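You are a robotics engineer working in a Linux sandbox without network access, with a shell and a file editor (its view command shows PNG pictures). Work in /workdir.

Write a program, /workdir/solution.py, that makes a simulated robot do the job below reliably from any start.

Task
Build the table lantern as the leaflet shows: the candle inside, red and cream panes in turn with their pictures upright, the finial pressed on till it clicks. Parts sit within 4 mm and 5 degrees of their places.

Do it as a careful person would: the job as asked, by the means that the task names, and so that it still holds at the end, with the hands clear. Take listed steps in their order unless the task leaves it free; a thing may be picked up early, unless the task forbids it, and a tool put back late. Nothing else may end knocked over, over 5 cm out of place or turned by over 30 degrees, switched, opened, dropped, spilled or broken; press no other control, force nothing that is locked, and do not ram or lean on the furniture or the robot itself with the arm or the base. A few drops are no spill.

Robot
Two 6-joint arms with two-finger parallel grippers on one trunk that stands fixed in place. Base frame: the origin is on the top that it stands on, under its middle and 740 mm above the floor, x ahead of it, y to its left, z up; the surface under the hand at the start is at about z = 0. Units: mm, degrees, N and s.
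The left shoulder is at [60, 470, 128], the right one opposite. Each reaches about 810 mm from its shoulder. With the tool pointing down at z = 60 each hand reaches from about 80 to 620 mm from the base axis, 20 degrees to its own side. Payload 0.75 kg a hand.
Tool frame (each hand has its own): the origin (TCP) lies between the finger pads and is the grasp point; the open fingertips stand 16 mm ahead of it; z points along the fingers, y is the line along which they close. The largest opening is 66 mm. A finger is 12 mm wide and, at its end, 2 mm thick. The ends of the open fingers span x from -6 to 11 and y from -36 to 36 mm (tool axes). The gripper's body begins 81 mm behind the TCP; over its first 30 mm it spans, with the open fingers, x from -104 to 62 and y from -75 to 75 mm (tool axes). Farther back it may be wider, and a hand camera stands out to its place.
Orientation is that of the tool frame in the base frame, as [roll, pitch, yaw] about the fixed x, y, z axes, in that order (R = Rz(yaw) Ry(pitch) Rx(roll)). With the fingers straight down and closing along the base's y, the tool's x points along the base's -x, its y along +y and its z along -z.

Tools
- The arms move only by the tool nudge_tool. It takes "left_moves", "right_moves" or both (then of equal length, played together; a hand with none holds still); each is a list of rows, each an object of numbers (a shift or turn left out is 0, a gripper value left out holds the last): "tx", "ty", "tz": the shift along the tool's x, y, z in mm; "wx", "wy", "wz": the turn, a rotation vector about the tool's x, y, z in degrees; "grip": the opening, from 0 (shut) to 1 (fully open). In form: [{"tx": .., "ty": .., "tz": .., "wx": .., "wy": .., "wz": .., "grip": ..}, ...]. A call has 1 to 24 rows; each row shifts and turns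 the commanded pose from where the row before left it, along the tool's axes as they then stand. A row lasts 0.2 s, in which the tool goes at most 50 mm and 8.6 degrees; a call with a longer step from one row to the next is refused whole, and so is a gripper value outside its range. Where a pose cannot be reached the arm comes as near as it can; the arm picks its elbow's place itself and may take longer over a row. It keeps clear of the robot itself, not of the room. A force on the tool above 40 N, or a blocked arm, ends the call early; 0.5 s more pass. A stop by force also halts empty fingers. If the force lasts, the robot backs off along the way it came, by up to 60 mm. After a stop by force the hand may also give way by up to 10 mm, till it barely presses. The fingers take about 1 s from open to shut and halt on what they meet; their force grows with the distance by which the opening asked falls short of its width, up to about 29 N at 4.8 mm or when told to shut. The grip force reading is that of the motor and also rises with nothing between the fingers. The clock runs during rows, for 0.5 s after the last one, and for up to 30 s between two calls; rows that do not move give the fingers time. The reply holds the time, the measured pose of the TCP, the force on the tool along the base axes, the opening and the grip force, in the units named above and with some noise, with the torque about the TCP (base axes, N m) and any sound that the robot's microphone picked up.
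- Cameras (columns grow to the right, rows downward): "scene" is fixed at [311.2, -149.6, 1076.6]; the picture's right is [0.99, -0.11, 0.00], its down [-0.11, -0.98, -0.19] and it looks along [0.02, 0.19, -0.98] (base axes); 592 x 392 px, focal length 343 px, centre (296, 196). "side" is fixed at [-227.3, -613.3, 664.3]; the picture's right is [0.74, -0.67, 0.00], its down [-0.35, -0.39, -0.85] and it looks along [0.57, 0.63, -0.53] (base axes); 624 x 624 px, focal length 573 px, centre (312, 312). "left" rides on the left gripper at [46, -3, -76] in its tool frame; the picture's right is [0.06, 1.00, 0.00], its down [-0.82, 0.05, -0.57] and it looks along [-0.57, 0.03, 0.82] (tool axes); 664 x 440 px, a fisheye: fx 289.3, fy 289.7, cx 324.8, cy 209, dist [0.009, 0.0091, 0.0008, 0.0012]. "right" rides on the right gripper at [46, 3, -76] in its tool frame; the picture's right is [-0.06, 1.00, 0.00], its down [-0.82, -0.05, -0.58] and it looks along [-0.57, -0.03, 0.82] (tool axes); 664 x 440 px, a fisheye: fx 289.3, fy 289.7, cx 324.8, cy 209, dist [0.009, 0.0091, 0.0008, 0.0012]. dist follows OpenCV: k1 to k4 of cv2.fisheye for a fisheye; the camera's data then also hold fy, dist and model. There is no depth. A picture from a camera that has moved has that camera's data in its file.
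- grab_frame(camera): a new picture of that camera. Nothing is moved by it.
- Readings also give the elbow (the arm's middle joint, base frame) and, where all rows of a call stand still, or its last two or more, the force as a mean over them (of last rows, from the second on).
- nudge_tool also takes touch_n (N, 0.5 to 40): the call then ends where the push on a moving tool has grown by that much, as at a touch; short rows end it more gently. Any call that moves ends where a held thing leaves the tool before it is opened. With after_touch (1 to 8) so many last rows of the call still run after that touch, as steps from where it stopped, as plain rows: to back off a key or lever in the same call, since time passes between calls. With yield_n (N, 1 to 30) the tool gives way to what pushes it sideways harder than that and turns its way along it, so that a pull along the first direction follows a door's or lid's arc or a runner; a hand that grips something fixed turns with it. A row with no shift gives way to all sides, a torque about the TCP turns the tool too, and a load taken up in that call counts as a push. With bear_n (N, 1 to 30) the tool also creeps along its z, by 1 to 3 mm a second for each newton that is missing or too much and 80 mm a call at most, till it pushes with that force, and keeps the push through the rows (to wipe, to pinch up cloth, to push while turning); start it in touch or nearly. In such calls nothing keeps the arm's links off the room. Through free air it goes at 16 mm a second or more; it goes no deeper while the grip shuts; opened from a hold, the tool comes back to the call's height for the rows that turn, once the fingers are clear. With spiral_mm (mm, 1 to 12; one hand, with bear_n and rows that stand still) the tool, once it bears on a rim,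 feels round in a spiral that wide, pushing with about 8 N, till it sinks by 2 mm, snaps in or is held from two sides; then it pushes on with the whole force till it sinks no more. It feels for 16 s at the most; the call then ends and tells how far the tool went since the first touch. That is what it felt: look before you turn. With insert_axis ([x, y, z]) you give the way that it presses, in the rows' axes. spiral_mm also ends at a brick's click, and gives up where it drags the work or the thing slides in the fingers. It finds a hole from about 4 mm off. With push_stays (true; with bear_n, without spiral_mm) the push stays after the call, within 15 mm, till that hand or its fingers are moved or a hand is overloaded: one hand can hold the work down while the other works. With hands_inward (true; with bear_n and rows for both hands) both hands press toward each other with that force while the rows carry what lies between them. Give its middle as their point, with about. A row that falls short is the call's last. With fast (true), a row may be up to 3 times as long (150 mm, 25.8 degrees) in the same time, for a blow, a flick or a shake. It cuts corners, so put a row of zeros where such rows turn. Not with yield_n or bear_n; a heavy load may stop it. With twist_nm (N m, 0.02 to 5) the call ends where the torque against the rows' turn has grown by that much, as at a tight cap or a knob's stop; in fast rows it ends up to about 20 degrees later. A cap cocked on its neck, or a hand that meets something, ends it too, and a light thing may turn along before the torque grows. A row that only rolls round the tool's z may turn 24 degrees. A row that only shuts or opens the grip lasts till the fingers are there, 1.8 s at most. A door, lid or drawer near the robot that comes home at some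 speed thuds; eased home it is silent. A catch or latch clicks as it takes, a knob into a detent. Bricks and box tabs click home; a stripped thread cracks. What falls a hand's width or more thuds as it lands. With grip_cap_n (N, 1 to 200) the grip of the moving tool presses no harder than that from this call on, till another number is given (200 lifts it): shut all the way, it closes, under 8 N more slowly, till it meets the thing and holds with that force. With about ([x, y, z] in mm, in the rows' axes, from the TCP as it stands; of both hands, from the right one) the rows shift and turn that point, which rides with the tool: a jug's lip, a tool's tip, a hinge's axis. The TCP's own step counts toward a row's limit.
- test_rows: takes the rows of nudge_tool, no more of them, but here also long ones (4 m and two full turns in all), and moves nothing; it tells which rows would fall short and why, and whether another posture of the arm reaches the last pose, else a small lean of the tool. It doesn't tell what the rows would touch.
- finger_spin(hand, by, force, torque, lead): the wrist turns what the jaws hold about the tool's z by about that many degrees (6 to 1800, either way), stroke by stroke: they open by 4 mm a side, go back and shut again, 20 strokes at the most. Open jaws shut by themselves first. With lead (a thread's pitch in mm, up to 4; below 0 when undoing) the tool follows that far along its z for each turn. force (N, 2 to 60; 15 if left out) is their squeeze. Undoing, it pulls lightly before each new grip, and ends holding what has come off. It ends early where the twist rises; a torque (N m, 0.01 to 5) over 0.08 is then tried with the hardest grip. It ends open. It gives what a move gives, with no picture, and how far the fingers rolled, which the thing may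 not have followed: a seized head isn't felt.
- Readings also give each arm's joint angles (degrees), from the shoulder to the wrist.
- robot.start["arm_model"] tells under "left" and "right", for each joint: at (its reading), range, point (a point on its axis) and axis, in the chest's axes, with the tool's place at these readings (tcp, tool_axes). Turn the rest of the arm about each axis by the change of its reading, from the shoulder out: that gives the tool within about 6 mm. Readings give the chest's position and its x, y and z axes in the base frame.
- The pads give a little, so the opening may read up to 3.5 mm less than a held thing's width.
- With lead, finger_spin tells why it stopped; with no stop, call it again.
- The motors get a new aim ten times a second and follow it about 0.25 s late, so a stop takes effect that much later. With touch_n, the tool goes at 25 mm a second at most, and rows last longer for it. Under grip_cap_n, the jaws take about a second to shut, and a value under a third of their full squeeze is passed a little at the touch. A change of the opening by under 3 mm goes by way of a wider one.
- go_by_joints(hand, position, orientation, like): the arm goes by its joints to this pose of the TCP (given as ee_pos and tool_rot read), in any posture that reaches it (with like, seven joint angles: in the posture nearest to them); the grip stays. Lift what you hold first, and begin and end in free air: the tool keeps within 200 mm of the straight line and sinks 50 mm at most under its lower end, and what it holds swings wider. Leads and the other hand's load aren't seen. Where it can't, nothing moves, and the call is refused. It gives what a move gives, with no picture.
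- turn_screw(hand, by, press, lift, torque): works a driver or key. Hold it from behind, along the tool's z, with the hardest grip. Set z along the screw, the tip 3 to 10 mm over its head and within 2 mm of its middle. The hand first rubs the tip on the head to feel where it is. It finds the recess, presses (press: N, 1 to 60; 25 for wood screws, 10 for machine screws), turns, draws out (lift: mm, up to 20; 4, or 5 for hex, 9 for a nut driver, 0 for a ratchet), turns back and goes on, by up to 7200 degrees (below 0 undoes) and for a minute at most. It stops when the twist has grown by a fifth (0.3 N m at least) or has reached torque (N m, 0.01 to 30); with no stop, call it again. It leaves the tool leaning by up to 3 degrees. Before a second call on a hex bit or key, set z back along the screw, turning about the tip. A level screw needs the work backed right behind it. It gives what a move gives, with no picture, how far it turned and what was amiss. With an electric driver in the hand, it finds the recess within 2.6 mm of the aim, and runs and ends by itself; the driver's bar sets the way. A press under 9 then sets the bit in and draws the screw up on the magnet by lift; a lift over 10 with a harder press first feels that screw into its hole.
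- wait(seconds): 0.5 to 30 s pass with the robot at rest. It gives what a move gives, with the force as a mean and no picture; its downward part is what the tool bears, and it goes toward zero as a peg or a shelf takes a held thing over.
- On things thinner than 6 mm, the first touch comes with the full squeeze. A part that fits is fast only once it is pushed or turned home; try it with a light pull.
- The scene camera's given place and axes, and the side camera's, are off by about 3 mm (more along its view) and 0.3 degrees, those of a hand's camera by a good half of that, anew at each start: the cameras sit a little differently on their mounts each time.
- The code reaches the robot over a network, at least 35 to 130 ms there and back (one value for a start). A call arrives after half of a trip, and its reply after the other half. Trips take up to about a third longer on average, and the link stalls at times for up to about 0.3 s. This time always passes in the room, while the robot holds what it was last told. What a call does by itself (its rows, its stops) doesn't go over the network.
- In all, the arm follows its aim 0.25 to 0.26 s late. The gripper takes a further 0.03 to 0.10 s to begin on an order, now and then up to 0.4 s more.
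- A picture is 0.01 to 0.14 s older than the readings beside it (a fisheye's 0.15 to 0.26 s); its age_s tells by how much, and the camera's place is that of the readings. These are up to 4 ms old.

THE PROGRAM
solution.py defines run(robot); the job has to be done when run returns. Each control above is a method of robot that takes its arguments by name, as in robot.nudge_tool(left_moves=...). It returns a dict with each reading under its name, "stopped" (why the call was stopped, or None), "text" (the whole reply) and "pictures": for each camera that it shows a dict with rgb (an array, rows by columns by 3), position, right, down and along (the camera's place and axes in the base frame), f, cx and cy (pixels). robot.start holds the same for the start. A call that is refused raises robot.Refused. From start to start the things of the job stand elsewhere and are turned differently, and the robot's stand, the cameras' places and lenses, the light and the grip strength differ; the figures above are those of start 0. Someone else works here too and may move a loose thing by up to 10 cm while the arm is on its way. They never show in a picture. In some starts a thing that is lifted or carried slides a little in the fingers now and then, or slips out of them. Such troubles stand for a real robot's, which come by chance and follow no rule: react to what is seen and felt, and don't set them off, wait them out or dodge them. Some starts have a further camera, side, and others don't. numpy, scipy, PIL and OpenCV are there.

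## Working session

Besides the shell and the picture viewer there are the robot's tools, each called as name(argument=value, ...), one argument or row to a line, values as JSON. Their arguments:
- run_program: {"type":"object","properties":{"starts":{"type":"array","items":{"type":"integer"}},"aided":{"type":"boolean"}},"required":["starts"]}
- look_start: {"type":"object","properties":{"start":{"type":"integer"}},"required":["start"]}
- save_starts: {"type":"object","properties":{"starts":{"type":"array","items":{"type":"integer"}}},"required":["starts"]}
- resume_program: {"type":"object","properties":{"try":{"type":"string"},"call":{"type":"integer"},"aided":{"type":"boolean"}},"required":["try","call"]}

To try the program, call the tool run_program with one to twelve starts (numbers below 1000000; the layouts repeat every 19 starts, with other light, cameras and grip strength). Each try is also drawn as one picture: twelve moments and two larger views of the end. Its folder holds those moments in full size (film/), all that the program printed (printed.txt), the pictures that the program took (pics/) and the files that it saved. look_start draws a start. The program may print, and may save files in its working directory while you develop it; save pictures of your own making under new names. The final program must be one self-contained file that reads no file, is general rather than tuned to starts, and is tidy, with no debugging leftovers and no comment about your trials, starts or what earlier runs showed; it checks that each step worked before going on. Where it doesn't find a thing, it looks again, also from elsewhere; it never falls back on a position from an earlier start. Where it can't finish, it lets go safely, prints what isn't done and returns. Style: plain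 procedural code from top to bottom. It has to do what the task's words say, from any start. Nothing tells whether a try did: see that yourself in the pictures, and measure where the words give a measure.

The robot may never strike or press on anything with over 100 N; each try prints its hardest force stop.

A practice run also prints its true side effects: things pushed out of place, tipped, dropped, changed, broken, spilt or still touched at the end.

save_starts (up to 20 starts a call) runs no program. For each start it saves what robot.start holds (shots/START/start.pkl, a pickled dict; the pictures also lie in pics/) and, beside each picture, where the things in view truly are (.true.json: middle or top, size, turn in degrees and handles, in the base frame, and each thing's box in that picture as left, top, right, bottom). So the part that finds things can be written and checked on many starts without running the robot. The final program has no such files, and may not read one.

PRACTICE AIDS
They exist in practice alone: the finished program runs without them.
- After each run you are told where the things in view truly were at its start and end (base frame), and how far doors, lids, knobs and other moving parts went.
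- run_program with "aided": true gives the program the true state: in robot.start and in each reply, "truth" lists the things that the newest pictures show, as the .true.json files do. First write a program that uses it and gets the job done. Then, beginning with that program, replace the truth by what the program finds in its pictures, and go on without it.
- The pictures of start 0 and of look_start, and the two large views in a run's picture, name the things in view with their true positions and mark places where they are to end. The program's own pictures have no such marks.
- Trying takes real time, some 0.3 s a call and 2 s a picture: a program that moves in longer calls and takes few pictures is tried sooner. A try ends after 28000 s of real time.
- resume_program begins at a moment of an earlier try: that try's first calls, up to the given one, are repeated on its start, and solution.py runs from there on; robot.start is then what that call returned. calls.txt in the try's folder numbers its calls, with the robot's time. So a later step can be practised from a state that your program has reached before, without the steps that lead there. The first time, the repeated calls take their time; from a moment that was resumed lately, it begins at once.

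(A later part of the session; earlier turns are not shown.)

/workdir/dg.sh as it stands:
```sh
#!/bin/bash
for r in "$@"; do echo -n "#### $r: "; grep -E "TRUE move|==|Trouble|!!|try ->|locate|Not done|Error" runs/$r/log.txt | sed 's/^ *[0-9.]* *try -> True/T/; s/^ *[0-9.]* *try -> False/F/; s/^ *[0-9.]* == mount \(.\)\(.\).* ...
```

run_program(
  starts=[190,191,192,193,194,195,196,197,198,199,200,201],
  aided=true,
)

```text
start 190: the program ran to its end; ended at 901 s after 670 calls; force stops 1, the hardest at 46 N; side effects: none; picture: runs/020_start190/film.png
truly, at the start (base frame, mm): lantern plinth middle [362.0, -28.0, 13.0], turned -86.0 degrees; battery candle middle [195.0, -83.0, 38.0], turned 151.0 degrees; lantern post middle [241.0, 372.0, 69.0], turned -90.0 degrees; red pane middle [346.0, 350.0, 62.0], turned -90.0 degrees; lantern post middle [241.0, 327.0, 69.0], turned -90.0 degrees; cream pane middle [436.0, 350.0, 62.0], turned -90.0 degrees; lantern post middle [241.0, 282.0, 69.0], turned -90.0 degrees; red pane middle [346.0, 260.0, 62.0], turned -90.0 degrees; lantern post middle [241.0, 237.0, 69.0], turned -90.0 degrees; cream pane middle [436.0, 260.0, 62.0], turned -90.0 degrees; lantern post middle [241.0, 192.0, 69.0], turned -90.0 degrees; red pane middle [346.0, 170.0, 62.0], turned -90.0 degrees; lantern post middle [241.0, 147.0, 69.0], turned -90.0 degrees; cream pane middle [436.0, 170.0, 62.0], turned -90.0 degrees; lantern roof middle [352.0, -305.0, 41.0], turned -93.0 degrees; brass finial middle [193.0, -184.0, 25.0], turned 65.0 degrees
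truly, at the end (base frame, mm): lantern plinth middle [255.0, 25.0, 13.0], turned -86.0 degrees; battery candle middle [255.0, 25.0, 48.0], turned 140.0 degrees; lantern post middle [251.0, 91.0, 76.0], turned -26.0 degrees; red pane middle [223.0, 73.0, 67.0], turned -146.0 degrees; lantern post middle [196.0, 54.0, 76.0], turned -26.0 degrees; cream pane middle [280.0, 76.0, 67.0], turned 154.0 degrees; lantern post middle [310.0, 62.0, 76.0], turned -11.0 degrees; red pane middle [312.0, 29.0, 67.0], turned -86.0 degrees; lantern post middle [201.0, -12.0, 76.0], turned -41.0 degrees; cream pane middle [198.0, 22.0, 67.0], turned -86.0 degrees; lantern post middle [314.0, -4.0, 76.0], turned -86.0 degrees; red pane middle [229.0, -28.0, 67.0], turned 154.0 degrees; lantern post middle [260.0, -41.0, 76.0], turned -103.0 degrees; cream pane middle [287.0, -23.0, 67.0], turned -146.0 degrees; lantern roof middle [254.0, 25.0, 162.0], turned -86.0 degrees; brass finial middle [191.0, -178.0, 25.0], turned 63.0 degrees
Not done: the fingers did not close on the finial as they should

start 191: the program ran to its end; ended at 867 s after 651 calls; force stops 0; side effects: none; picture: runs/020_start191/film.png
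truly, at the start (base frame, mm): lantern plinth middle [329.0, -9.0, 13.0], turned -79.0 degrees; battery candle middle [139.0, -270.0, 38.0], turned 69.0 degrees; lantern post middle [241.0, 372.0, 69.0], turned -90.0 degrees; red pane middle [346.0, 350.0, 62.0], turned -90.0 degrees; lantern post middle [241.0, 327.0, 69.0], turned -90.0 degrees; cream pane middle [436.0, 350.0, 62.0], turned -90.0 degrees; lantern post middle [241.0, 282.0, 69.0], turned -90.0 degrees; red pane middle [346.0, 260.0, 62.0], turned -90.0 degrees; lantern post middle [241.0, 237.0, 69.0], turned -90.0 degrees; cream pane middle [436.0, 260.0, 62.0], turned -90.0 degrees; lantern post middle [241.0, 192.0, 69.0], turned -90.0 degrees; red pane middle [346.0, 170.0, 62.0], turned -90.0 degrees; lantern post middle [241.0, 147.0, 69.0], turned -90.0 degrees; cream pane middle [436.0, 170.0, 62.0], turned -90.0 degrees; lantern roof middle [320.0, -324.0, 41.0], turned 123.0 degrees; brass finial middle [456.0, -94.0, 20.0], turned 2.0 degrees
truly, at the end (base frame, mm): lantern plinth middle [236.0, 11.0, 13.0], turned -79.0 degrees; battery candle middle [236.0, 10.0, 48.0], turned -24.0 degrees; lantern post middle [223.0, 76.0, 76.0], turned -34.0 degrees; red pane middle [199.0, 55.0, 67.0], turned -139.0 degrees; lantern post middle [174.0, 33.0, 76.0], turned -19.0 degrees; cream pane middle [255.0, 65.0, 67.0], turned 161.0 degrees; lantern post middle [286.0, 54.0, 76.0], turned 161.0 degrees; red pane middle [292.0, 23.0, 67.0], turned -79.0 degrees; lantern post middle [186.0, -32.0, 76.0], turned 175.0 degrees; cream pane middle [180.0, 1.0, 67.0], turned -79.0 degrees; lantern post middle [299.0, -10.0, 76.0], turned 176.0 degrees; red pane middle [218.0, -43.0, 67.0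], turned 161.0 degrees; lantern post middle [249.0, -54.0, 76.0], turned -108.0 degrees; cream pane middle [274.0, -31.0, 67.0], turned -139.0 degrees; lantern roof middle [235.0, 11.0, 162.0], turned 101.0 degrees; brass finial middle [235.0, 11.0, 204.0], turned 28.0 degrees

start 192: the program ran to its end; ended at 1008 s after 743 calls; force stops 0; side effects: none; picture: runs/020_start192/film.png
truly, at the start (base frame, mm): lantern plinth middle [356.0, 37.0, 13.0], turned 84.0 degrees; battery candle middle [235.0, 111.0, 38.0], turned 91.0 degrees; lantern post middle [241.0, 422.0, 69.0], turned -90.0 degrees; red pane middle [346.0, 400.0, 62.0], turned -90.0 degrees; lantern post middle [241.0, 377.0, 69.0], turned -90.0 degrees; cream pane middle [436.0, 400.0, 62.0], turned -90.0 degrees; lantern post middle [241.0, 332.0, 69.0], turned -90.0 degrees; red pane middle [346.0, 310.0, 62.0], turned -90.0 degrees; lantern post middle [241.0, 287.0, 69.0], turned -90.0 degrees; cream pane middle [436.0, 310.0, 62.0], turned -90.0 degrees; lantern post middle [241.0, 242.0, 69.0], turned -90.0 degrees; red pane middle [346.0, 220.0, 62.0], turned -90.0 degrees; lantern post middle [241.0, 197.0, 69.0], turned -90.0 degrees; cream pane middle [436.0, 220.0, 62.0], turned -90.0 degrees; lantern roof middle [346.0, -262.0, 41.0], turned -98.0 degrees; brass finial middle [189.0, -346.0, 25.0], turned -125.0 degrees
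truly, at the end (base frame, mm): lantern plinth middle [281.0, 42.0, 13.0], turned 84.0 degrees; battery candle middle [280.0, 42.0, 48.0], turned 99.0 degrees; lantern post middle [227.0, 81.0, 76.0], turned 127.0 degrees; red pane middle [224.0, 48.0, 67.0], turned -97.0 degrees; lantern post middle [289.0, 107.0, 76.0], turned 129.0 degrees; cream pane middle [257.0, 96.0, 67.0], turned -156.0 degrees; lantern post middle [220.0, 15.0, 76.0], turned 143.0 degrees; red pane middle [316.0, 90.0, 67.0], turned 144.0 degrees; lantern post middle [341.0, 68.0, 76.0], turned 173.0 degrees; cream pane middle [246.0, -4.0, 67.0], turned 144.0 degrees; lantern post middle [273.0, -24.0, 76.0], turned 128.0 degrees; red pane middle [305.0, -13.0, 67.0], turned -156.0 degrees; lantern post middle [334.0, 3.0, 76.0], turned -67.0 degrees; cream pane middle [340.0, 35.0, 67.0], turned -96.0 degrees; lantern roof middle [281.0, 41.0, 162.0], turned -36.0 degrees; brass finial middle [281.0, 41.0, 204.0], turned 47.0 degrees

start 193: the program ran to its end; ended at 1035 s after 731 calls; force stops 5, the hardest at 46 N; side effects: none; picture: runs/020_start193/film.png
truly, at the start (base frame, mm): lantern plinth middle [289.0, -9.0, 13.0], turned -88.0 degrees; battery candle middle [119.0, 41.0, 38.0], turned 50.0 degrees; lantern post middle [180.0, 363.0, 69.0], turned -88.0 degrees; red pane middle [286.0, 345.0, 62.0], turned -88.0 degrees; lantern post middle [182.0, 318.0, 69.0], turned -88.0 degrees; cream pane middle [376.0, 348.0, 62.0], turned -88.0 degrees; lantern post middle [184.0, 273.0, 69.0], turned -88.0 degrees; red pane middle [289.0, 255.0, 62.0], turned -88.0 degrees; lantern post middle [185.0, 228.0, 69.0], turned -88.0 degrees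; cream pane middle [379.0, 258.0, 62.0], turned -88.0 degrees; lantern post middle [187.0, 183.0, 69.0], turned -88.0 degrees; red pane middle [293.0, 165.0, 62.0], turned -88.0 degrees; lantern post middle [189.0, 138.0, 69.0], turned -88.0 degrees; cream pane middle [383.0, 169.0, 62.0], turned -88.0 degrees; lantern roof middle [285.0, -301.0, 41.0], turned -46.0 degrees; brass finial middle [119.0, -317.0, 20.0], turned 167.0 degrees
truly, at the end (base frame, mm): lantern plinth middle [242.0, 18.0, 13.0], turned -86.0 degrees; battery candle middle [241.0, 18.0, 48.0], turned 98.0 degrees; lantern post middle [238.0, 83.0, 76.0], turned -26.0 degrees; red pane middle [210.0, 65.0, 67.0], turned 34.0 degrees; lantern post middle [183.0, 47.0, 76.0], turned 18.0 degrees; cream pane middle [268.0, 69.0, 67.0], turned 154.0 degrees; lantern post middle [297.0, 54.0, 76.0], turned 139.0 degrees; red pane middle [302.0, 21.0, 67.0], turned -86.0 degrees; lantern post middle [187.0, -18.0, 76.0], turned 153.0 degrees; cream pane middle [185.0, 14.0, 67.0], turned -87.0 degrees; lantern post middle [301.0, -12.0, 76.0], turned -124.0 degrees; red pane middle [216.0, -33.0, 67.0], turned 154.0 degrees; lantern post middle [246.0, -48.0, 76.0], turned 154.0 degrees; cream pane middle [275.0, -32.0, 67.0], turned -146.0 degrees; lantern roof middle [241.0, 18.0, 162.0], turned 33.0 degrees; brass finial middle [112.0, -318.0, 20.0], turned 154.0 degrees
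Not done: the right arm was held up (stopped in row 4 (right hand): the force on the tool passed its limit at 42 N (the readings are from after the stop); the commanded pose is now the measured one)
Traceback (most recent call last):
  File "solution.py", line 2000, in run
    try: _run(_Robot(robot))
         ~~~~^^^^^^^^^^^^^^^
  File "solution.py", line 1923, in run
    park(world, side)
    ~~~~^^^^^^^^^^^^^
  File "solution.py", line 1251, in park
    go_round(world, side, park_pose(world, side))
    ~~~~~~~~^^^^^^^^^^^^^^^^^^^^^^^^^^^^^^^^^^^^^
  File "solution.py", line 1940, in outer
    r = inner(*a, **k)
  File "solution.py", line 1217, in go_round
    move(world, side, path)
    ~~~~^^^^^^^^^^^^^^^^^^^
  File "solution.py", line 1195, in move
    raise Trouble('the %s arm was held up (%s)' % (side, world['reply']['stopped'] or 'it fell short'))
<run_path>.Trouble: the right arm was held up (it fell short)

start 194: the program ran to its end; ended at 855 s after 667 calls; force stops 0; side effects: none; picture: runs/020_start194/film.png
truly, at the start (base frame, mm): lantern plinth middle [367.0, 33.0, 13.0], turned -64.0 degrees; battery candle middle [164.0, 56.0, 38.0], turned 98.0 degrees; lantern post middle [291.0, 422.0, 69.0], turned -90.0 degrees; red pane middle [396.0, 400.0, 62.0], turned -90.0 degrees; lantern post middle [291.0, 377.0, 69.0], turned -90.0 degrees; cream pane middle [486.0, 400.0, 62.0], turned -90.0 degrees; lantern post middle [291.0, 332.0, 69.0], turned -90.0 degrees; red pane middle [396.0, 310.0, 62.0], turned -90.0 degrees; lantern post middle [291.0, 287.0, 69.0], turned -90.0 degrees; cream pane middle [486.0, 310.0, 62.0], turned -90.0 degrees; lantern post middle [291.0, 242.0, 69.0], turned -90.0 degrees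; red pane middle [396.0, 220.0, 62.0], turned -90.0 degrees; lantern post middle [291.0, 197.0, 69.0], turned -90.0 degrees; cream pane middle [486.0, 220.0, 62.0], turned -90.0 degrees; lantern roof middle [425.0, -219.0, 41.0], turned 100.0 degrees; brass finial middle [201.0, -138.0, 20.0], turned 74.0 degrees
truly, at the end (base frame, mm): lantern plinth middle [293.0, 45.0, 13.0], turned -63.0 degrees; battery candle middle [294.0, 45.0, 48.0], turned 110.0 degrees; lantern post middle [263.0, 104.0, 76.0], turned 132.0 degrees; red pane middle [243.0, 77.0, 67.0], turned -123.0 degrees; lantern post middle [227.0, 48.0, 76.0], turned 132.0 degrees; cream pane middle [296.0, 100.0, 67.0], turned 177.0 degrees; lantern post middle [329.0, 100.0, 76.0], turned 162.0 degrees; red pane middle [344.0, 71.0, 67.0], turned -63.0 degrees; lantern post middle [257.0, -11.0, 76.0], turned -137.0 degrees; cream pane middle [244.0, 20.0, 67.0], turned 117.0 degrees; lantern post middle [359.0, 41.0, 76.0], turned -108.0 degrees; red pane middle [290.0, -15.0, 67.0], turned 177.0 degrees; lantern post middle [323.0, -14.0, 76.0], turned -93.0 degrees; cream pane middle [341.0, 13.0, 67.0], turned -123.0 degrees; lantern roof middle [293.0, 44.0, 162.0], turned 117.0 degrees; brass finial middle [293.0, 44.0, 204.0], turned 71.0 degrees

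start 195: the program ran to its end; ended at 946 s after 673 calls; force stops 0; side effects: none; picture: runs/020_start195/film.png
truly, at the start (base frame, mm): lantern plinth middle [292.0, -24.0, 13.0], turned -98.0 degrees; battery candle middle [-4.0, -183.0, 38.0], turned 149.0 degrees; lantern post middle [191.0, 372.0, 69.0], turned -90.0 degrees; red pane middle [296.0, 350.0, 62.0], turned -90.0 degrees; lantern post middle [191.0, 327.0, 69.0], turned -90.0 degrees; cream pane middle [386.0, 350.0, 62.0], turned -90.0 degrees; lantern post middle [191.0, 282.0, 69.0], turned -90.0 degrees; red pane middle [296.0, 260.0, 62.0], turned -90.0 degrees; lantern post middle [191.0, 237.0, 69.0], turned -90.0 degrees; cream pane middle [386.0, 260.0, 62.0], turned -90.0 degrees; lantern post middle [191.0, 192.0, 69.0], turned -90.0 degrees; red pane middle [296.0, 170.0, 62.0], turned -90.0 degrees; lantern post middle [191.0, 147.0, 69.0], turned -90.0 degrees; cream pane middle [386.0, 170.0, 62.0], turned -90.0 degrees; lantern roof middle [323.0, -280.0, 41.0], turned -90.0 degrees; brass finial middle [71.0, -139.0, 20.0], turned 82.0 degrees
truly, at the end (base frame, mm): lantern plinth middle [245.0, 23.0, 13.0], turned -97.0 degrees; battery candle middle [245.0, 23.0, 48.0], turned 164.0 degrees; lantern post middle [253.0, 89.0, 76.0], turned -22.0 degrees; red pane middle [279.0, 68.0, 67.0], turned -37.0 degrees; lantern post middle [192.0, 62.0, 76.0], turned 8.0 degrees; cream pane middle [222.0, 75.0, 67.0], turned -157.0 degrees; lantern post middle [306.0, 49.0, 76.0], turned 39.0 degrees; red pane middle [186.0, 30.0, 67.0], turned -97.0 degrees; lantern post middle [184.0, -3.0, 76.0], turned 158.0 degrees; cream pane middle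 [301.0, 16.0, 67.0], turned -97.0 degrees; lantern post middle [298.0, -17.0, 76.0], turned -157.0 degrees; red pane middle [268.0, -32.0, 67.0], turned -157.0 degrees; lantern post middle [237.0, -43.0, 76.0], turned -127.0 degrees; cream pane middle [211.0, -23.0, 67.0], turned 143.0 degrees; lantern roof middle [244.0, 23.0, 162.0], turned -37.0 degrees; brass finial middle [244.0, 23.0, 204.0], turned 91.0 degrees

start 196: the program ran to its end; ended at 931 s after 699 calls; force stops 0; side effects: none; picture: runs/020_start196/film.png
truly, at the start (base frame, mm): lantern plinth middle [229.0, -12.0, 13.0], turned -20.0 degrees; battery candle middle [-12.0, -195.0, 38.0], turned -121.0 degrees; lantern post middle [191.0, 372.0, 69.0], turned -90.0 degrees; red pane middle [296.0, 350.0, 62.0], turned -90.0 degrees; lantern post middle [191.0, 327.0, 69.0], turned -90.0 degrees; cream pane middle [386.0, 350.0, 62.0], turned -90.0 degrees; lantern post middle [191.0, 282.0, 69.0], turned -90.0 degrees; red pane middle [296.0, 260.0, 62.0], turned -90.0 degrees; lantern post middle [191.0, 237.0, 69.0], turned -90.0 degrees; cream pane middle [386.0, 260.0, 62.0], turned -90.0 degrees; lantern post middle [191.0, 192.0, 69.0], turned -90.0 degrees; red pane middle [296.0, 170.0, 62.0], turned -90.0 degrees; lantern post middle [191.0, 147.0, 69.0], turned -90.0 degrees; cream pane middle [386.0, 170.0, 62.0], turned -90.0 degrees; lantern roof middle [323.0, -280.0, 41.0], turned -90.0 degrees; brass finial middle [204.0, -281.0, 25.0], turned 78.0 degrees
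truly, at the end (base frame, mm): lantern plinth middle [230.0, 10.0, 13.0], turned -21.0 degrees; battery candle middle [230.0, 10.0, 48.0], turned -67.0 degrees; lantern post middle [219.0, 75.0, 76.0], turned -21.0 degrees; red pane middle [193.0, 54.0, 67.0], turned 40.0 degrees; lantern post middle [168.0, 33.0, 76.0], turned -6.0 degrees; cream pane middle [250.0, 63.0, 67.0], turned 159.0 degrees; lantern post middle [281.0, 52.0, 76.0], turned 10.0 degrees; red pane middle [286.0, 19.0, 67.0], turned -81.0 degrees; lantern post middle [179.0, -32.0, 76.0], turned 174.0 degrees; cream pane middle [173.0, 1.0, 67.0], turned -81.0 degrees; lantern post middle [291.0, -14.0, 76.0], turned 144.0 degrees; red pane middle [209.0, -45.0, 67.0], turned 159.0 degrees; lantern post middle [240.0, -55.0, 76.0], turned -65.0 degrees; cream pane middle [268.0, -36.0, 67.0], turned -141.0 degrees; lantern roof middle [229.0, 9.0, 162.0], turned -80.0 degrees; brass finial middle [229.0, 9.0, 204.0], turned -171.0 degrees

start 197: the program ran to its end; ended at 822 s after 613 calls; force stops 0; side effects: none; picture: runs/020_start197/film.png
truly, at the start (base frame, mm): lantern plinth middle [252.0, -3.0, 13.0], turned 174.0 degrees; battery candle middle [53.0, -82.0, 38.0], turned 32.0 degrees; lantern post middle [141.0, 372.0, 69.0], turned -90.0 degrees; red pane middle [246.0, 350.0, 62.0], turned -90.0 degrees; lantern post middle [141.0, 327.0, 69.0], turned -90.0 degrees; cream pane middle [336.0, 350.0, 62.0], turned -90.0 degrees; lantern post middle [141.0, 282.0, 69.0], turned -90.0 degrees; red pane middle [246.0, 260.0, 62.0], turned -90.0 degrees; lantern post middle [141.0, 237.0, 69.0], turned -90.0 degrees; cream pane middle [336.0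, 260.0, 62.0], turned -90.0 degrees; lantern post middle [141.0, 192.0, 69.0], turned -90.0 degrees; red pane middle [246.0, 170.0, 62.0], turned -90.0 degrees; lantern post middle [141.0, 147.0, 69.0], turned -90.0 degrees; cream pane middle [336.0, 170.0, 62.0], turned -90.0 degrees; lantern roof middle [273.0, -280.0, 41.0], turned -90.0 degrees; brass finial middle [20.0, -293.0, 20.0], turned -38.0 degrees
truly, at the end (base frame, mm): lantern plinth middle [201.0, 10.0, 13.0], turned 175.0 degrees; battery candle middle [201.0, 9.0, 48.0], turned 25.0 degrees; lantern post middle [141.0, 372.0, 69.0], turned -90.0 degrees; red pane middle [153.0, 44.0, 67.0], turned 55.0 degrees; lantern post middle [239.0, 64.0, 76.0], turned 10.0 degrees; cream pane middle [206.0, 64.0, 67.0], turned 175.0 degrees; lantern post middle [136.0, 16.0, 76.0], turned -20.0 degrees; red pane middle [255.0, 34.0, 67.0], turned -65.0 degrees; lantern post middle [267.0, 4.0, 76.0], turned -5.0 degrees; cream pane middle [150.0, -15.0, 67.0], turned 115.0 degrees; lantern post middle [163.0, -44.0, 76.0], turned 25.0 degrees; red pane middle [196.0, -49.0, 67.0], turned 175.0 degrees; lantern post middle [230.0, -50.0, 76.0], turned -35.0 degrees; cream pane middle [248.0, -23.0, 67.0], turned -125.0 degrees; lantern roof middle [273.0, -280.0, 41.0], turned -90.0 degrees; brass finial middle [20.0, -293.0, 20.0], turned -38.0 degrees
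Traceback (most recent call last):
  File "solution.py", line 2000, in run
    try: _run(_Robot(robot))
         ~~~~^^^^^^^^^^^^^^^
  File "solution.py", line 1919, in run
    persist(mount, world, part, 'roof' if part['kind'] == 'finial' else 'plinth', seat)
    ~~~~~~~^^^^^^^^^^^^^^^^^^^^^^^^^^^^^^^^^^^^^^^^^^^^^^^^^^^^^^^^^^^^^^^^^^^^^^^^^^^^
  File "solution.py", line 1890, in persist
    return step(world, *arguments)
  File "solution.py", line 1940, in outer
    r = inner(*a, **k)
  File "solution.py", line 1940, in outer
    r = inner(*a, **k)
  File "solution.py", line 1728, in mount
    locate(world, part['name'])
    ~~~~~~^^^^^^^^^^^^^^^^^^^^^
  File "solution.py", line 1940, in outer
    r = inner(*a, **k)
  File "solution.py", line 1434, in locate
    found = [] if None in views else round_places(views, name, count=12, level=world['level'].get(name, 0))
                                     ~~~~~~~~~~~~^^^^^^^^^^^^^^^^^^^^^^^^^^^^^^^^^^^^^^^^^^^^^^^^^^^^^^^^^^
  File "solution.py", line 872, in round_places
    z, inner, near, far = ROUND_THINGS[name]
                          ~~~~~~~~~~~~^^^^^^
KeyError: 'post 5'

start 198: the program ran to its end; ended at 1024 s after 697 calls; force stops 0; side effects: none; picture: runs/020_start198/film.png
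truly, at the start (base frame, mm): lantern plinth middle [260.0, -19.0, 13.0], turned 1.0 degrees; battery candle middle [90.0, -164.0, 38.0], turned -127.0 degrees; lantern post middle [166.0, 365.0, 69.0], turned -88.0 degrees; red pane middle [272.0, 346.0, 62.0], turned -88.0 degrees; lantern post middle [168.0, 320.0, 69.0], turned -88.0 degrees; cream pane middle [362.0, 349.0, 62.0], turned -88.0 degrees; lantern post middle [169.0, 275.0, 69.0], turned -88.0 degrees; red pane middle [274.0, 256.0, 62.0], turned -88.0 degrees; lantern post middle [170.0, 230.0, 69.0], turned -88.0 degrees; cream pane middle [364.0, 259.0, 62.0], turned -88.0 degrees; lantern post middle [171.0, 185.0, 69.0], turned -88.0 degrees; red pane middle [277.0, 166.0, 62.0], turned -88.0 degrees; lantern post middle [173.0, 140.0, 69.0], turned -88.0 degrees; cream pane middle [367.0, 169.0, 62.0], turned -88.0 degrees; lantern roof middle [323.0, -280.0, 41.0], turned -90.0 degrees; brass finial middle [111.0, -299.0, 20.0], turned -130.0 degrees
truly, at the end (base frame, mm): lantern plinth middle [230.0, 19.0, 13.0], turned 2.0 degrees; battery candle middle [231.0, 19.0, 48.0], turned -126.0 degrees; lantern post middle [195.0, 75.0, 76.0], turned -57.0 degrees; red pane middle [178.0, 47.0, 67.0], turned 62.0 degrees; lantern post middle [261.0, 78.0, 76.0], turned 32.0 degrees; cream pane middle [228.0, 76.0, 67.0], turned -178.0 degrees; lantern post middle [164.0, 16.0, 76.0], turned 2.0 degrees; red pane middle [278.0, 49.0, 67.0], turned -58.0 degrees; lantern post middle [296.0, 22.0, 76.0], turned 2.0 degrees; cream pane middle [182.0, -11.0, 67.0], turned 122.0 degrees; lantern post middle [199.0, -39.0, 76.0], turned -163.0 degrees; red pane middle [232.0, -38.0, 67.0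], turned -178.0 degrees; lantern post middle [265.0, -37.0, 76.0], turned -47.0 degrees; cream pane middle [280.0, -8.0, 67.0], turned -118.0 degrees; lantern roof middle [231.0, 18.0, 162.0], turned -118.0 degrees; brass finial middle [23.0, -338.0, 12.0], turned 61.0 degrees
Not done: neither arm can carry the finial to its place

start 199: the program ran to its end; ended at 994 s after 744 calls; force stops 0; side effects: none; picture: runs/020_start199/film.png
truly, at the start (base frame, mm): lantern plinth middle [272.0, -28.0, 13.0], turned -81.0 degrees; battery candle middle [56.0, -157.0, 38.0], turned -116.0 degrees; lantern post middle [141.0, 372.0, 69.0], turned -90.0 degrees; red pane middle [246.0, 350.0, 62.0], turned -90.0 degrees; lantern post middle [141.0, 327.0, 69.0], turned -90.0 degrees; cream pane middle [336.0, 350.0, 62.0], turned -90.0 degrees; lantern post middle [141.0, 282.0, 69.0], turned -90.0 degrees; red pane middle [246.0, 260.0, 62.0], turned -90.0 degrees; lantern post middle [141.0, 237.0, 69.0], turned -90.0 degrees; cream pane middle [336.0, 260.0, 62.0], turned -90.0 degrees; lantern post middle [141.0, 192.0, 69.0], turned -90.0 degrees; red pane middle [246.0, 170.0, 62.0], turned -90.0 degrees; lantern post middle [141.0, 147.0, 69.0], turned -90.0 degrees; cream pane middle [336.0, 170.0, 62.0], turned -90.0 degrees; lantern roof middle [273.0, -280.0, 41.0], turned -90.0 degrees; brass finial middle [81.0, -48.0, 20.0], turned 145.0 degrees
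truly, at the end (base frame, mm): lantern plinth middle [232.0, 13.0, 13.0], turned -81.0 degrees; battery candle middle [231.0, 13.0, 48.0], turned -63.0 degrees; lantern post middle [222.0, 79.0, 76.0], turned -36.0 degrees; red pane middle [196.0, 58.0, 67.0], turned 39.0 degrees; lantern post middle [170.0, 37.0, 76.0], turned 38.0 degrees; cream pane middle [252.0, 67.0, 67.0], turned 159.0 degrees; lantern post middle [283.0, 54.0, 76.0], turned 39.0 degrees; red pane middle [290.0, 23.0, 67.0], turned 99.0 degrees; lantern post middle [180.0, -28.0, 76.0], turned 24.0 degrees; cream pane middle [178.0, 4.0, 67.0], turned -81.0 degrees; lantern post middle [293.0, -10.0, 76.0], turned -6.0 degrees; red pane middle [211.0, -40.0, 67.0], turned -21.0 degrees; lantern post middle [242.0, -52.0, 76.0], turned 9.0 degrees; cream pane middle [267.0, -31.0, 67.0], turned -141.0 degrees; lantern roof middle [232.0, 13.0, 162.0], turned -21.0 degrees; brass finial middle [232.0, 13.0, 204.0], turned 0.0 degrees

start 200: the program ran to its end; ended at 956 s after 678 calls; force stops 0; side effects: none; picture: runs/020_start200/film.png
truly, at the start (base frame, mm): lantern plinth middle [385.0, 3.0, 13.0], turned 87.0 degrees; battery candle middle [122.0, -240.0, 38.0], turned 74.0 degrees; lantern post middle [241.0, 372.0, 69.0], turned -90.0 degrees; red pane middle [346.0, 350.0, 62.0], turned -90.0 degrees; lantern post middle [241.0, 327.0, 69.0], turned -90.0 degrees; cream pane middle [436.0, 350.0, 62.0], turned -90.0 degrees; lantern post middle [241.0, 282.0, 69.0], turned -90.0 degrees; red pane middle [346.0, 260.0, 62.0], turned -90.0 degrees; lantern post middle [241.0, 237.0, 69.0], turned -90.0 degrees; cream pane middle [436.0, 260.0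, 62.0], turned -90.0 degrees; lantern post middle [241.0, 192.0, 69.0], turned -90.0 degrees; red pane middle [346.0, 170.0, 62.0], turned -90.0 degrees; lantern post middle [241.0, 147.0, 69.0], turned -90.0 degrees; cream pane middle [436.0, 170.0, 62.0], turned -90.0 degrees; lantern roof middle [375.0, -347.0, 41.0], turned 179.0 degrees; brass finial middle [158.0, 43.0, 20.0], turned -41.0 degrees
truly, at the end (base frame, mm): lantern plinth middle [220.0, 17.0, 13.0], turned 86.0 degrees; battery candle middle [219.0, 16.0, 48.0], turned -140.0 degrees; lantern post middle [224.0, 83.0, 76.0], turned -34.0 degrees; red pane middle [251.0, 64.0, 67.0], turned 146.0 degrees; lantern post middle [165.0, 53.0, 76.0], turned -33.0 degrees; cream pane middle [194.0, 68.0, 67.0], turned -153.0 degrees; lantern post middle [279.0, 47.0, 76.0], turned -18.0 degrees; red pane middle [163.0, 20.0, 67.0], turned -94.0 degrees; lantern post middle [160.0, -13.0, 76.0], turned -64.0 degrees; cream pane middle [277.0, 14.0, 67.0], turned -94.0 degrees; lantern post middle [275.0, -20.0, 76.0], turned -18.0 degrees; red pane middle [246.0, -37.0, 67.0], turned -154.0 degrees; lantern post middle [215.0, -49.0, 76.0], turned -123.0 degrees; cream pane middle [188.0, -31.0, 67.0], turned 147.0 degrees; lantern roof middle [219.0, 17.0, 162.0], turned -153.0 degrees; brass finial middle [219.0, 17.0, 204.0], turned -102.0 degrees

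start 201: the program ran to its end; ended at 908 s after 674 calls; force stops 0; side effects: none; picture: runs/020_start201/film.png
truly, at the start (base frame, mm): lantern plinth middle [173.0, 41.0, 13.0], turned -29.0 degrees; battery candle middle [239.0, -129.0, 43.0], turned -109.0 degrees; lantern post middle [241.0, 422.0, 69.0], turned -90.0 degrees; red pane middle [346.0, 400.0, 62.0], turned -90.0 degrees; lantern post middle [241.0, 377.0, 69.0], turned -90.0 degrees; cream pane middle [436.0, 400.0, 62.0], turned -90.0 degrees; lantern post middle [241.0, 332.0, 69.0], turned -90.0 degrees; red pane middle [346.0, 310.0, 62.0], turned -90.0 degrees; lantern post middle [241.0, 287.0, 69.0], turned -90.0 degrees; cream pane middle [436.0, 310.0, 62.0], turned -90.0 degrees; lantern post middle [241.0, 242.0, 69.0], turned -90.0 degrees; red pane middle [346.0, 220.0, 62.0], turned -90.0 degrees; lantern post middle [241.0, 197.0, 69.0], turned -90.0 degrees; cream pane middle [436.0, 220.0, 62.0], turned -90.0 degrees; lantern roof middle [373.0, -230.0, 41.0], turned -90.0 degrees; brass finial middle [11.0, -154.0, 20.0], turned 60.0 degrees
truly, at the end (base frame, mm): lantern plinth middle [178.0, 47.0, 13.0], turned -27.0 degrees; battery candle middle [178.0, 47.0, 48.0], turned -90.0 degrees; lantern post middle [175.0, 113.0, 76.0], turned -72.0 degrees; red pane middle [205.0, 97.0, 67.0], turned 153.0 degrees; lantern post middle [119.0, 77.0, 76.0], turned -57.0 degrees; cream pane middle [148.0, 95.0, 67.0], turned -147.0 degrees; lantern post middle [233.0, 83.0, 76.0], turned -42.0 degrees; red pane middle [121.0, 44.0, 67.0], turned 93.0 degrees; lantern post middle [123.0, 11.0, 76.0], turned -117.0 degrees; cream pane middle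 [236.0, 50.0, 67.0], turned -87.0 degrees; lantern post middle [237.0, 17.0, 76.0], turned -132.0 degrees; red pane middle [211.0, -3.0, 67.0], turned -147.0 degrees; lantern post middle [182.0, -19.0, 76.0], turned -117.0 degrees; cream pane middle [153.0, -4.0, 67.0], turned 153.0 degrees; lantern roof middle [178.0, 46.0, 162.0], turned -27.0 degrees; brass finial middle [178.0, 46.0, 204.0], turned 146.0 degrees
```

```bash
cd /workdir; ./dg.sh $(cd runs; ls -d 020*) | sed 's/TRUE move lantern/MV/g; s/ca:T re:T re:T re:T cr:T cr:T cr:T/OK7/; s/po:T po:T po:T po:T po:T po:T/P6/' | cut -c1-760
```

```text
#### 020_start190: Lpl Lro Lfi Lca 104.5 MV plinth [362.0, -28.0, 13.0] -86.0 -> [255.0, 25.0, 13.0] -86.0 0 OK7 P6 ro:T fi:779.9 !! stopped in row 1 (right hand):the force on the tool passed its limit at 46 N (the readings are from after the stop); the commanded pose is now the measured one | None [[0.8, -0.2, 0.0], [0.2, 0.5, -0.5]] [22.4, 29.9] <the fingers did not close on the finial as they should.> fi:786.4 TRUE move brass finial [193.0, -184.0, 25.0] 65.0 -> [189.0, -182.0, 25.0] 67.0 0 <the fingers did not close on the finial as they should.> fi:807.6 TRUE move brass finial [189.0, -182.0, 25.0] 67.0 -> [189.0, -182.0, 25.0] 64.0 0 <the fingers did not close on the finial as they should.> fi:<the fingers did not close on the finial as they sh
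#### 020_start191: Lpl Lro Lfi Lca 99.0 MV plinth [329.0, -9.0, 13.0] -79.0 -> [236.0, 11.0, 13.0] -79.0 0 ca:T re:T re:FT re:T cr:T cr:T cr:T po:T po:T po:FT po:T po:T po:T ro:T fi:T snap 861.6 TRUE move brass finial [235.0, 10.0, 207.0] 28.0 -> [235.0, 11.0, 204.0] 28.0 0 
#### 020_start192: Lpl Lro Lfi Lca 69.3 == set_aside candle 116.3 TRUE move battery candle [132.0, 165.0, 64.0] 106.0 -> [141.0, 168.0, 38.0] 105.0 0 139.5 MV plinth [356.0, 37.0, 13.0] 84.0 -> [281.0, 42.0, 13.0] 84.0 0 ca:T re:FT re:FT re:FFFT cr:T cr:T cr:T P6 ro:T 948.7 MV roof [282.0, 40.0, 163.0] -36.0 -> [281.0, 41.0, 162.0] -36.0 0 fi:994.8 MV roof [281.0, 41.0, 162.0] -36.0 -> [281.0, 39.0, 162.0] -36.0 0 T snap 1002.7 MV roof [281.0, 39.0, 162.0] -36.0 -> [281.0, 41.0, 162.0] -36.0 0 1002.7 TRUE move brass finial [281.0, 38.0, 205.0] 47.0 -> [281.0, 41.0, 204.0] 47.0 0 
#### 020_start193: Lpl Lro Lfi Lca 102.1 MV plinth [289.0, -9.0, 13.0] -88.0 -> [242.0, 18.0, 13.0] -86.0 0 ca:T re:T re:FT re:T cr:T cr:T cr:T po:T po:FT po:T po:FT po:T po:T ro:T fi:912.4 !! stopped in row 1 (right hand):the force on the tool passed its limit at 46 N (the readings are from after the stop); the commanded pose is now the measured one | None [[0.7, 0.0, -0.9], [-7.6, 0.6, 10.8]] [21.6, 29.8] <the fingers did not close on the finial as they should.> fi:919.2 TRUE move brass finial [119.0, -317.0, 20.0] 167.0 -> [124.0, -316.0, 20.0] 157.0 0 929.0 !! stopped in row 1 (right hand):the force on the tool passed its limit at 42 N (the readings are from after the stop); the commanded pose is now the measured one | None [[0.0, -1.3, 0.2], [-5
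#### 020_start194: Lpl Lro Lfi Lca 99.6 MV plinth [367.0, 33.0, 13.0] -64.0 -> [293.0, 45.0, 13.0] -63.0 0 ca:T re:T re:T re:T cr:T cr:FT cr:T P6 ro:T fi:T snap 849.6 TRUE move brass finial [293.0, 43.0, 207.0] 70.0 -> [293.0, 44.0, 204.0] 71.0 0 
#### 020_start195: Lpl Lro Lfi Lca 103.0 MV plinth [292.0, -24.0, 13.0] -98.0 -> [245.0, 23.0, 13.0] -97.0 0 ca:T 153.6 TRUE move battery candle [245.0, 23.0, 53.0] 166.0 -> [245.0, 23.0, 48.0] 164.0 0 re:T re:T re:T cr:T cr:T cr:T P6 ro:T 890.6 MV roof [244.0, 24.0, 166.0] -37.0 -> [244.0, 24.0, 162.0] -37.0 0 fi:T snap 
#### 020_start196: Lpl Lro Lfi Lca 91.3 MV plinth [229.0, -12.0, 13.0] -20.0 -> [230.0, 10.0, 13.0] -21.0 0 ca:T re:T re:T re:FT cr:T cr:T cr:T P6 ro:T fi:T snap 
#### 020_start197: Lpl Lro Lfi Lca 94.5 MV plinth [252.0, -3.0, 13.0] 174.0 -> [201.0, 10.0, 13.0] 175.0 0 ca:T re:T re:FT re:T cr:FT cr:T cr:FT po:FT po:T po:T po:FT po:T <the post 5 does not sit in its place.> po:Lpo persist(mount, world, part, 'roof' if part['kind'] == 'finial' else 'plinth', seat) locate(world, part['name']) File "solution.py", line 1434, in locate KeyError:'post 5' 
#### 020_start198: Lpl Lro Lfi Lca 105.6 MV plinth [260.0, -19.0, 13.0] 1.0 -> [230.0, 19.0, 13.0] 2.0 0 OK7 po:FT po:T po:T po:T po:T po:T ro:T 856.2 MV roof [231.0, 18.0, 164.0] -118.0 -> [231.0, 18.0, 162.0] -118.0 0 fi:<the finial slipped out of the fingers.> fi:Lfi 877.5 !! stopped in row 1 (right hand):the held thing left the tool; the commanded pose is now the measured one | None [[-0.2, 0.6, 0.3], [0.6, -1.1, 3.1]] [22.2, 0.0] <the right arm was held up (stopped in row 1 (right hand):the held thing left the tool; the commanded pose is now the measured one).> fi:Lfi 886.7 TRUE move brass finial [111.0, -299.0, 20.0] -130.0 -> [23.0, -338.0, 12.0] 61.0 90 <the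 finial cannot be found.> fi:Lfi <the left arm was held up (it fell short).> fi:<neith
#### 020_start199: Lpl Lro Lfi Lca 93.2 MV plinth [272.0, -28.0, 13.0] -81.0 -> [232.0, 13.0, 13.0] -81.0 0 93.2 == set_aside finial ca:130.6 TRUE move brass finial [-28.0, -161.0, 47.0] 55.0 -> [-29.0, -161.0, 20.0] 55.0 0 T re:FT re:FFT re:T cr:FT cr:T cr:T P6 ro:T 937.4 MV roof [232.0, 13.0, 165.0] -21.0 -> [232.0, 13.0, 162.0] -21.0 0 fi:T snap 
#### 020_start200: Lpl Lro Lfi Lca 72.5 == set_aside finial 118.6 TRUE move brass finial [87.0, 156.0, 52.0] -130.0 -> [86.0, 155.0, 20.0] -130.0 0 149.2 MV plinth [385.0, 3.0, 13.0] 87.0 -> [220.0, 17.0, 13.0] 86.0 0 ca:T re:FT re:T re:T cr:T cr:T cr:T P6 ro:T fi:T snap 951.0 TRUE move brass finial [220.0, 18.0, 205.0] -102.0 -> [219.0, 17.0, 204.0] -102.0 0 
#### 020_start201: Lpl Lro Lfi Lca 100.7 MV plinth [173.0, 41.0, 13.0] -29.0 -> [178.0, 47.0, 13.0] -27.0 0 ca:T 146.9 TRUE move battery candle [178.0, 47.0, 50.0] -90.0 -> [178.0, 47.0, 48.0] -90.0 0 re:FT re:T re:T cr:T cr:T cr:T P6 ro:T fi:T snap 
```

```bash
cd /workdir; for s in 190 193 198; do echo "######## $s"; grep -A24 -m1 "== mount finial" runs/020_start$s/log.txt | cut -c1-230; done; echo "####### 197"; tail -48 runs/020_start197/log.txt | head -28 | cut -c1-200
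```

```text
######## 190
 763.9 == mount finial
 763.9  plan finial {'cost': 1.41, 'side': 'right', 'grasp': 10, 'first': 90.0, 'second': 30.0}
 765.9   grip right 42 42.0
 769.8   travel right [ 191. -184.   97.] [0.85 0.47 2.52] [ 61.  -9. 126.   9.  53. -32.]
     fit 129 finial 0.91 182 [-0.32 -0.36 -0.25  0.41 -0.03 -0.  ]
     fit 130 finial 0.86 191 [-0.07 -0.25  0.02 -0.36 -0.29 -0.  ]
 779.0   settle [0.67 0.44 3.97] [ 0.36 -0.23 -0.12]
 779.9 !! stopped in row 1 (right hand): the force on the tool passed its limit at 46 N (the readings are from after the stop); the commanded pose is now the measured one | None [[0.8, -0.2, 0.0], [0.2, 0.5, -0.5]] [22.4, 29.9]
 779.9   grip right 0 29.9
 781.3   grip right 42 41.9
Trouble: the fingers did not close on the finial as they should.
 782.8 == mount finial
 782.8  plan finial {'cost': 1.33, 'side': 'right', 'grasp': 10, 'first': 90.0, 'second': 30.0}
 784.3   grip right 42 41.9
 785.3   travel right [ 191. -185.   96.] [-0.84  0.13  9.26] [ 62. -10. 126.   9.  53. -32.]
 786.4 TRUE move brass finial [193.0, -184.0, 25.0] 65.0 -> [189.0, -182.0, 25.0] 67.0 0
     fit 131 finial 0.88 182 [-3.59  2.72 -0.02  0.46 -0.2   0.01]
     fit 132 finial 0.85 178 [-0.2   0.12 -0.66 -0.38  0.    0.  ]
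 793.7   settle [-0.84 -0.51  0.06] [-0.01 -0.03  0.23]
 799.6   grip right 0 27.7
 801.4   grip right 42 42.6
Trouble: the fingers did not close on the finial as they should.
 803.0 == mount finial
 803.0  plan finial {'cost': 1.02, 'side': 'right', 'grasp': 10, 'first': 75.0, 'second': 30.0}
 804.5   grip right 42 42.6
######## 193
 894.2 == mount finial
 894.2  plan finial {'cost': 2.66, 'side': 'right', 'grasp': 20, 'first': 270.0, 'second': 30.0}
 896.4   grip right 42 42.5
 901.3   travel right [ 126. -319.   92.] [0.89 3.59 5.18] [ 72. -19. 137.  -2.  81. 164.]
     fit 133 finial 0.81 183 [ 1.58  0.19  0.24  0.01 -0.33  0.03]
     fit 134 finial 0.83 184 [ 0.18  0.03 -0.52  0.48  0.03  0.  ]
 911.3   settle [0.64 1.56 2.68] [ 0.21 -0.08 -0.22]
 912.4 !! stopped in row 1 (right hand): the force on the tool passed its limit at 46 N (the readings are from after the stop); the commanded pose is now the measured one | None [[0.7, 0.0, -0.9], [-7.6, 0.6, 10.8]] [21.6, 29.8]
 912.4   grip right 0 29.8
 913.9   grip right 42 41.5
Trouble: the fingers did not close on the finial as they should.
 915.5 == mount finial
 915.5  plan finial {'cost': 2.45, 'side': 'right', 'grasp': 20, 'first': 270.0, 'second': 30.0}
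 917.0   grip right 42 41.5
 918.1   travel right [ 127. -319.   92.] [2.5  3.61 6.82] [ 71. -18. 137.  -2.  81. 163.]
 919.2 TRUE move brass finial [119.0, -317.0, 20.0] 167.0 -> [124.0, -316.0, 20.0] 157.0 0
     fit 135 finial 0.77 181 [ 4.59  0.81  0.34 -0.11  0.15  0.09]
     fit 136 finial 0.79 185 [ 0.39  0.43 -0.45  0.4   0.38  0.01]
 928.0   settle [1.07 1.28 2.33] [ 0.22 -0.63 -0.49]
 929.0 !! stopped in row 1 (right hand): the force on the tool passed its limit at 42 N (the readings are from after the stop); the commanded pose is now the measured one | None [[0.0, -1.3, 0.2], [-5.7, 0.6, 12.8]] [21.6, 34.6]
 929.0   grip right 0 34.6
 930.5   grip right 42 42.2
Trouble: the fingers did not close on the finial as they should.
 932.4 == mount finial
 932.4  plan finial {'cost': 1.99, 'side': 'right', 'grasp': 10, 'first': 285.0, 'second': 30.0}
######## 198
 856.2 == mount finial
 856.2  plan finial {'cost': 1.37, 'side': 'right', 'grasp': 10, 'first': 180.0, 'second': 15.0}
 858.2   grip right 42 42.1
 863.1   travel right [ 112. -296.   92.] [0.9  2.57 5.57] [  66.  -26.  142.    5.   66. -121.]
     fit 130 finial 0.81 182 [-0.64 -0.48  0.39 -0.1   0.15 -0.  ]
     fit 131 finial 0.83 191 [-0.06 -0.02 -0.49 -0.12 -0.33 -0.01]
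 871.6   settle [0.45 0.55 0.52] [ 0.33 -0.13  0.07]
 873.2   grip right 0 25.0
Trouble: the finial slipped out of the fingers.
 876.6 == mount finial
 876.6 locate finial
 877.5 !! stopped in row 1 (right hand): the held thing left the tool; the commanded pose is now the measured one | None [[-0.2, 0.6, 0.3], [0.6, -1.1, 3.1]] [22.2, 0.0]
Trouble: the right arm was held up (stopped in row 1 (right hand): the held thing left the tool; the commanded pose is now the measured one).
 877.5 == mount finial
 877.5 locate finial
 886.7   travel right [ 270. -470.  268.] [-1.27  1.01 -1.92] [  2. -34. 114.  -4.  90.  -1.]
 886.7 TRUE move brass finial [111.0, -299.0, 20.0] -130.0 -> [23.0, -338.0, 12.0] 61.0 90
 886.7 confirm finial [  15.  -327.5]
 891.6   travel right [  15. -328.  145.] [1.14 0.5  0.41] [110. -39. 140.  -5.  79.  -2.]
     fit 133 finial 0.38 198 [-3.72  3.61  1.67  0.07 -0.28  0.  ]
 895.8   travel right [ 100. -197.  251.] [-0.76  2.84 -4.21] [ 84. -24. 112.  -4.  78.  -2.]
 900.7   travel right [ 270. -470.  268.] [-0.91  2.09 -1.82] [  3. -34. 114.  -4.  90.  -1.]
 904.2   travel left [110. 130. 260.] [-0.89  0.54 -0.8 ] [82. -2. 87. -2. 97. -2.]
 909.1   travel left [270. 470. 268.] [-0.18 -3.66  0.64] [  1. -34. 113.   0.  92.  -1.]
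 912.9   travel right [  60. -357.  251.] [ 1.06 -0.76  0.72] [ 93. -57. 128.  -5.  94.  -1.]
####### 197
 797.0   go_on [ 1.37  0.11 -0.23  0.15  0.07  0.38] [0.0, -0.2, 2.5]
     fit 113 post 0.54 113 [-1.09  0.62  0.2   0.25  0.58  0.  ]
     fit 113 post 0.55 113 [-1.18  0.22  0.07 -0.15  0.63  0.  ]
     fit 113 plinth 0.69 96 [ 0.05 -0.26 -0.25 -0.13 -0.22  0.3 ]
 798.0   try -> True
 800.0   grip left 22 21.4
     fit 114 plinth 0.37 41 [-0.39  0.36 -0.19  0.07  0.06 -0.03]
     fit 114 post 0.44 90 [ 0.46  0.04 -0.45 -0.25 -0.15  0.02]
 804.9   travel left [230.  90. 234.] [-2.6   0.17  0.11] [66.  2. 89. -3. 79. -2.]
     fit 115 plinth 0.71 98 [-0.12 -0.35 -0.6   0.1  -0.04 -0.18]
     fit 115 post 0.46 131 [ 0.66  0.06  0.12 -1.49  1.06  0.04]
 809.2   travel left [211.  68. 234.] [ 0.19 -1.41  2.79] [ 75.   9.  79. -16.  89.  58.]
     fit 116 plinth 0.67 51 [-0.17  0.11 -0.05  0.05 -0.01 -0.19]
     fit 116 post 0.54 89 [-0.23 -0.36 -0.21 -0.36  0.27 -0.02]
 815.4   travel left [259.  90. 234.] [ 0.36 -0.95 -0.97] [ 56.   9.  80.  10.  89. -61.]
     fit 117 plinth 0.77 97 [-0.01 -0.06 -0.31  0.06 -0.07 -0.21]
     fit 117 post 0.43 135 [ 0.54 -0.07  0.29 -2.32 -1.51  0.01]
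post 5 sits off by None
Trouble: the post 5 does not sit in its place.
 816.4 == mount post 5
 816.4 locate post 5
 822.1   travel left [270. 470. 268.] [-1.97 -2.81  1.39] [  0. -35. 114.  -2.  94.  -1.]
Traceback (most recent call last):
  File "solution.py", line 2000, in run
    try: _run(_Robot(robot))
         ~~~~^^^^^^^^^^^^^^^
  File "solution.py", line 1919, in run
    persist(mount, world, part, 'roof' if part['kind'] == 'finial' else 'plinth', seat)
```

```bash
cd /workdir; python3 lg.py 020_start193 2 1 133 134 135 136; cp v/a.png v/b.png; python3 lg.py 020_start190 2 1 129 130; cp v/a.png v/c.png; python3 lg.py 020_start198 2 1 131 133; python3 - <<'EOF'
import cv2,numpy as np
cv2.imwrite('v/a.png',np.vstack([cv2.imread('v/b.png')[:440],cv2.imread('v/c.png'),cv2.imread('v/a.png')]))
EOF
grep survey runs/020_start193/log.txt runs/020_start190/log.txt | sed 's/.*finial/finial/' | cut -c1-300; grep -A1 survey runs/020_start193/log.txt runs/020_start190/log.txt | grep -o "('finial.*" | cut -c1-300
```

```text
runs/020_start193/log.txt:  73.6 survey [   0.14    0.05    0.21   -0.22   -2.09    3.27   -0.78    0.28    0.74   -0.1    -0.03   -0.03   -0.29   -0.08   -0.22    0.06   -0.15   -0.01    1.32    0.39   -0.4    -3.74   -2.69    2.28
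runs/020_start190/log.txt:  65.8 survey [  -0.71   -0.16   -0.18    1.9     1.4    -2.71    0.51    0.02   -0.23   -0.02   -0.02   -0.      0.22    0.42    0.21   -0.09    0.11    0.06    0.82    0.48   -0.19   -2.86    0.48    1.46
('finial', array([ 125.64, -318.96,    0.91]))] [ 277.5 -280.     0.     0.     0.     0. ] [457.5   7.5   0.    0.    0.    0. ]
('finial', array([ 191.09, -184.23,    5.63]))] [ 312.5 -302.5    0.     0.     0.    -3. ] [510.  -37.5   0.    0.    0.    0. ]
```

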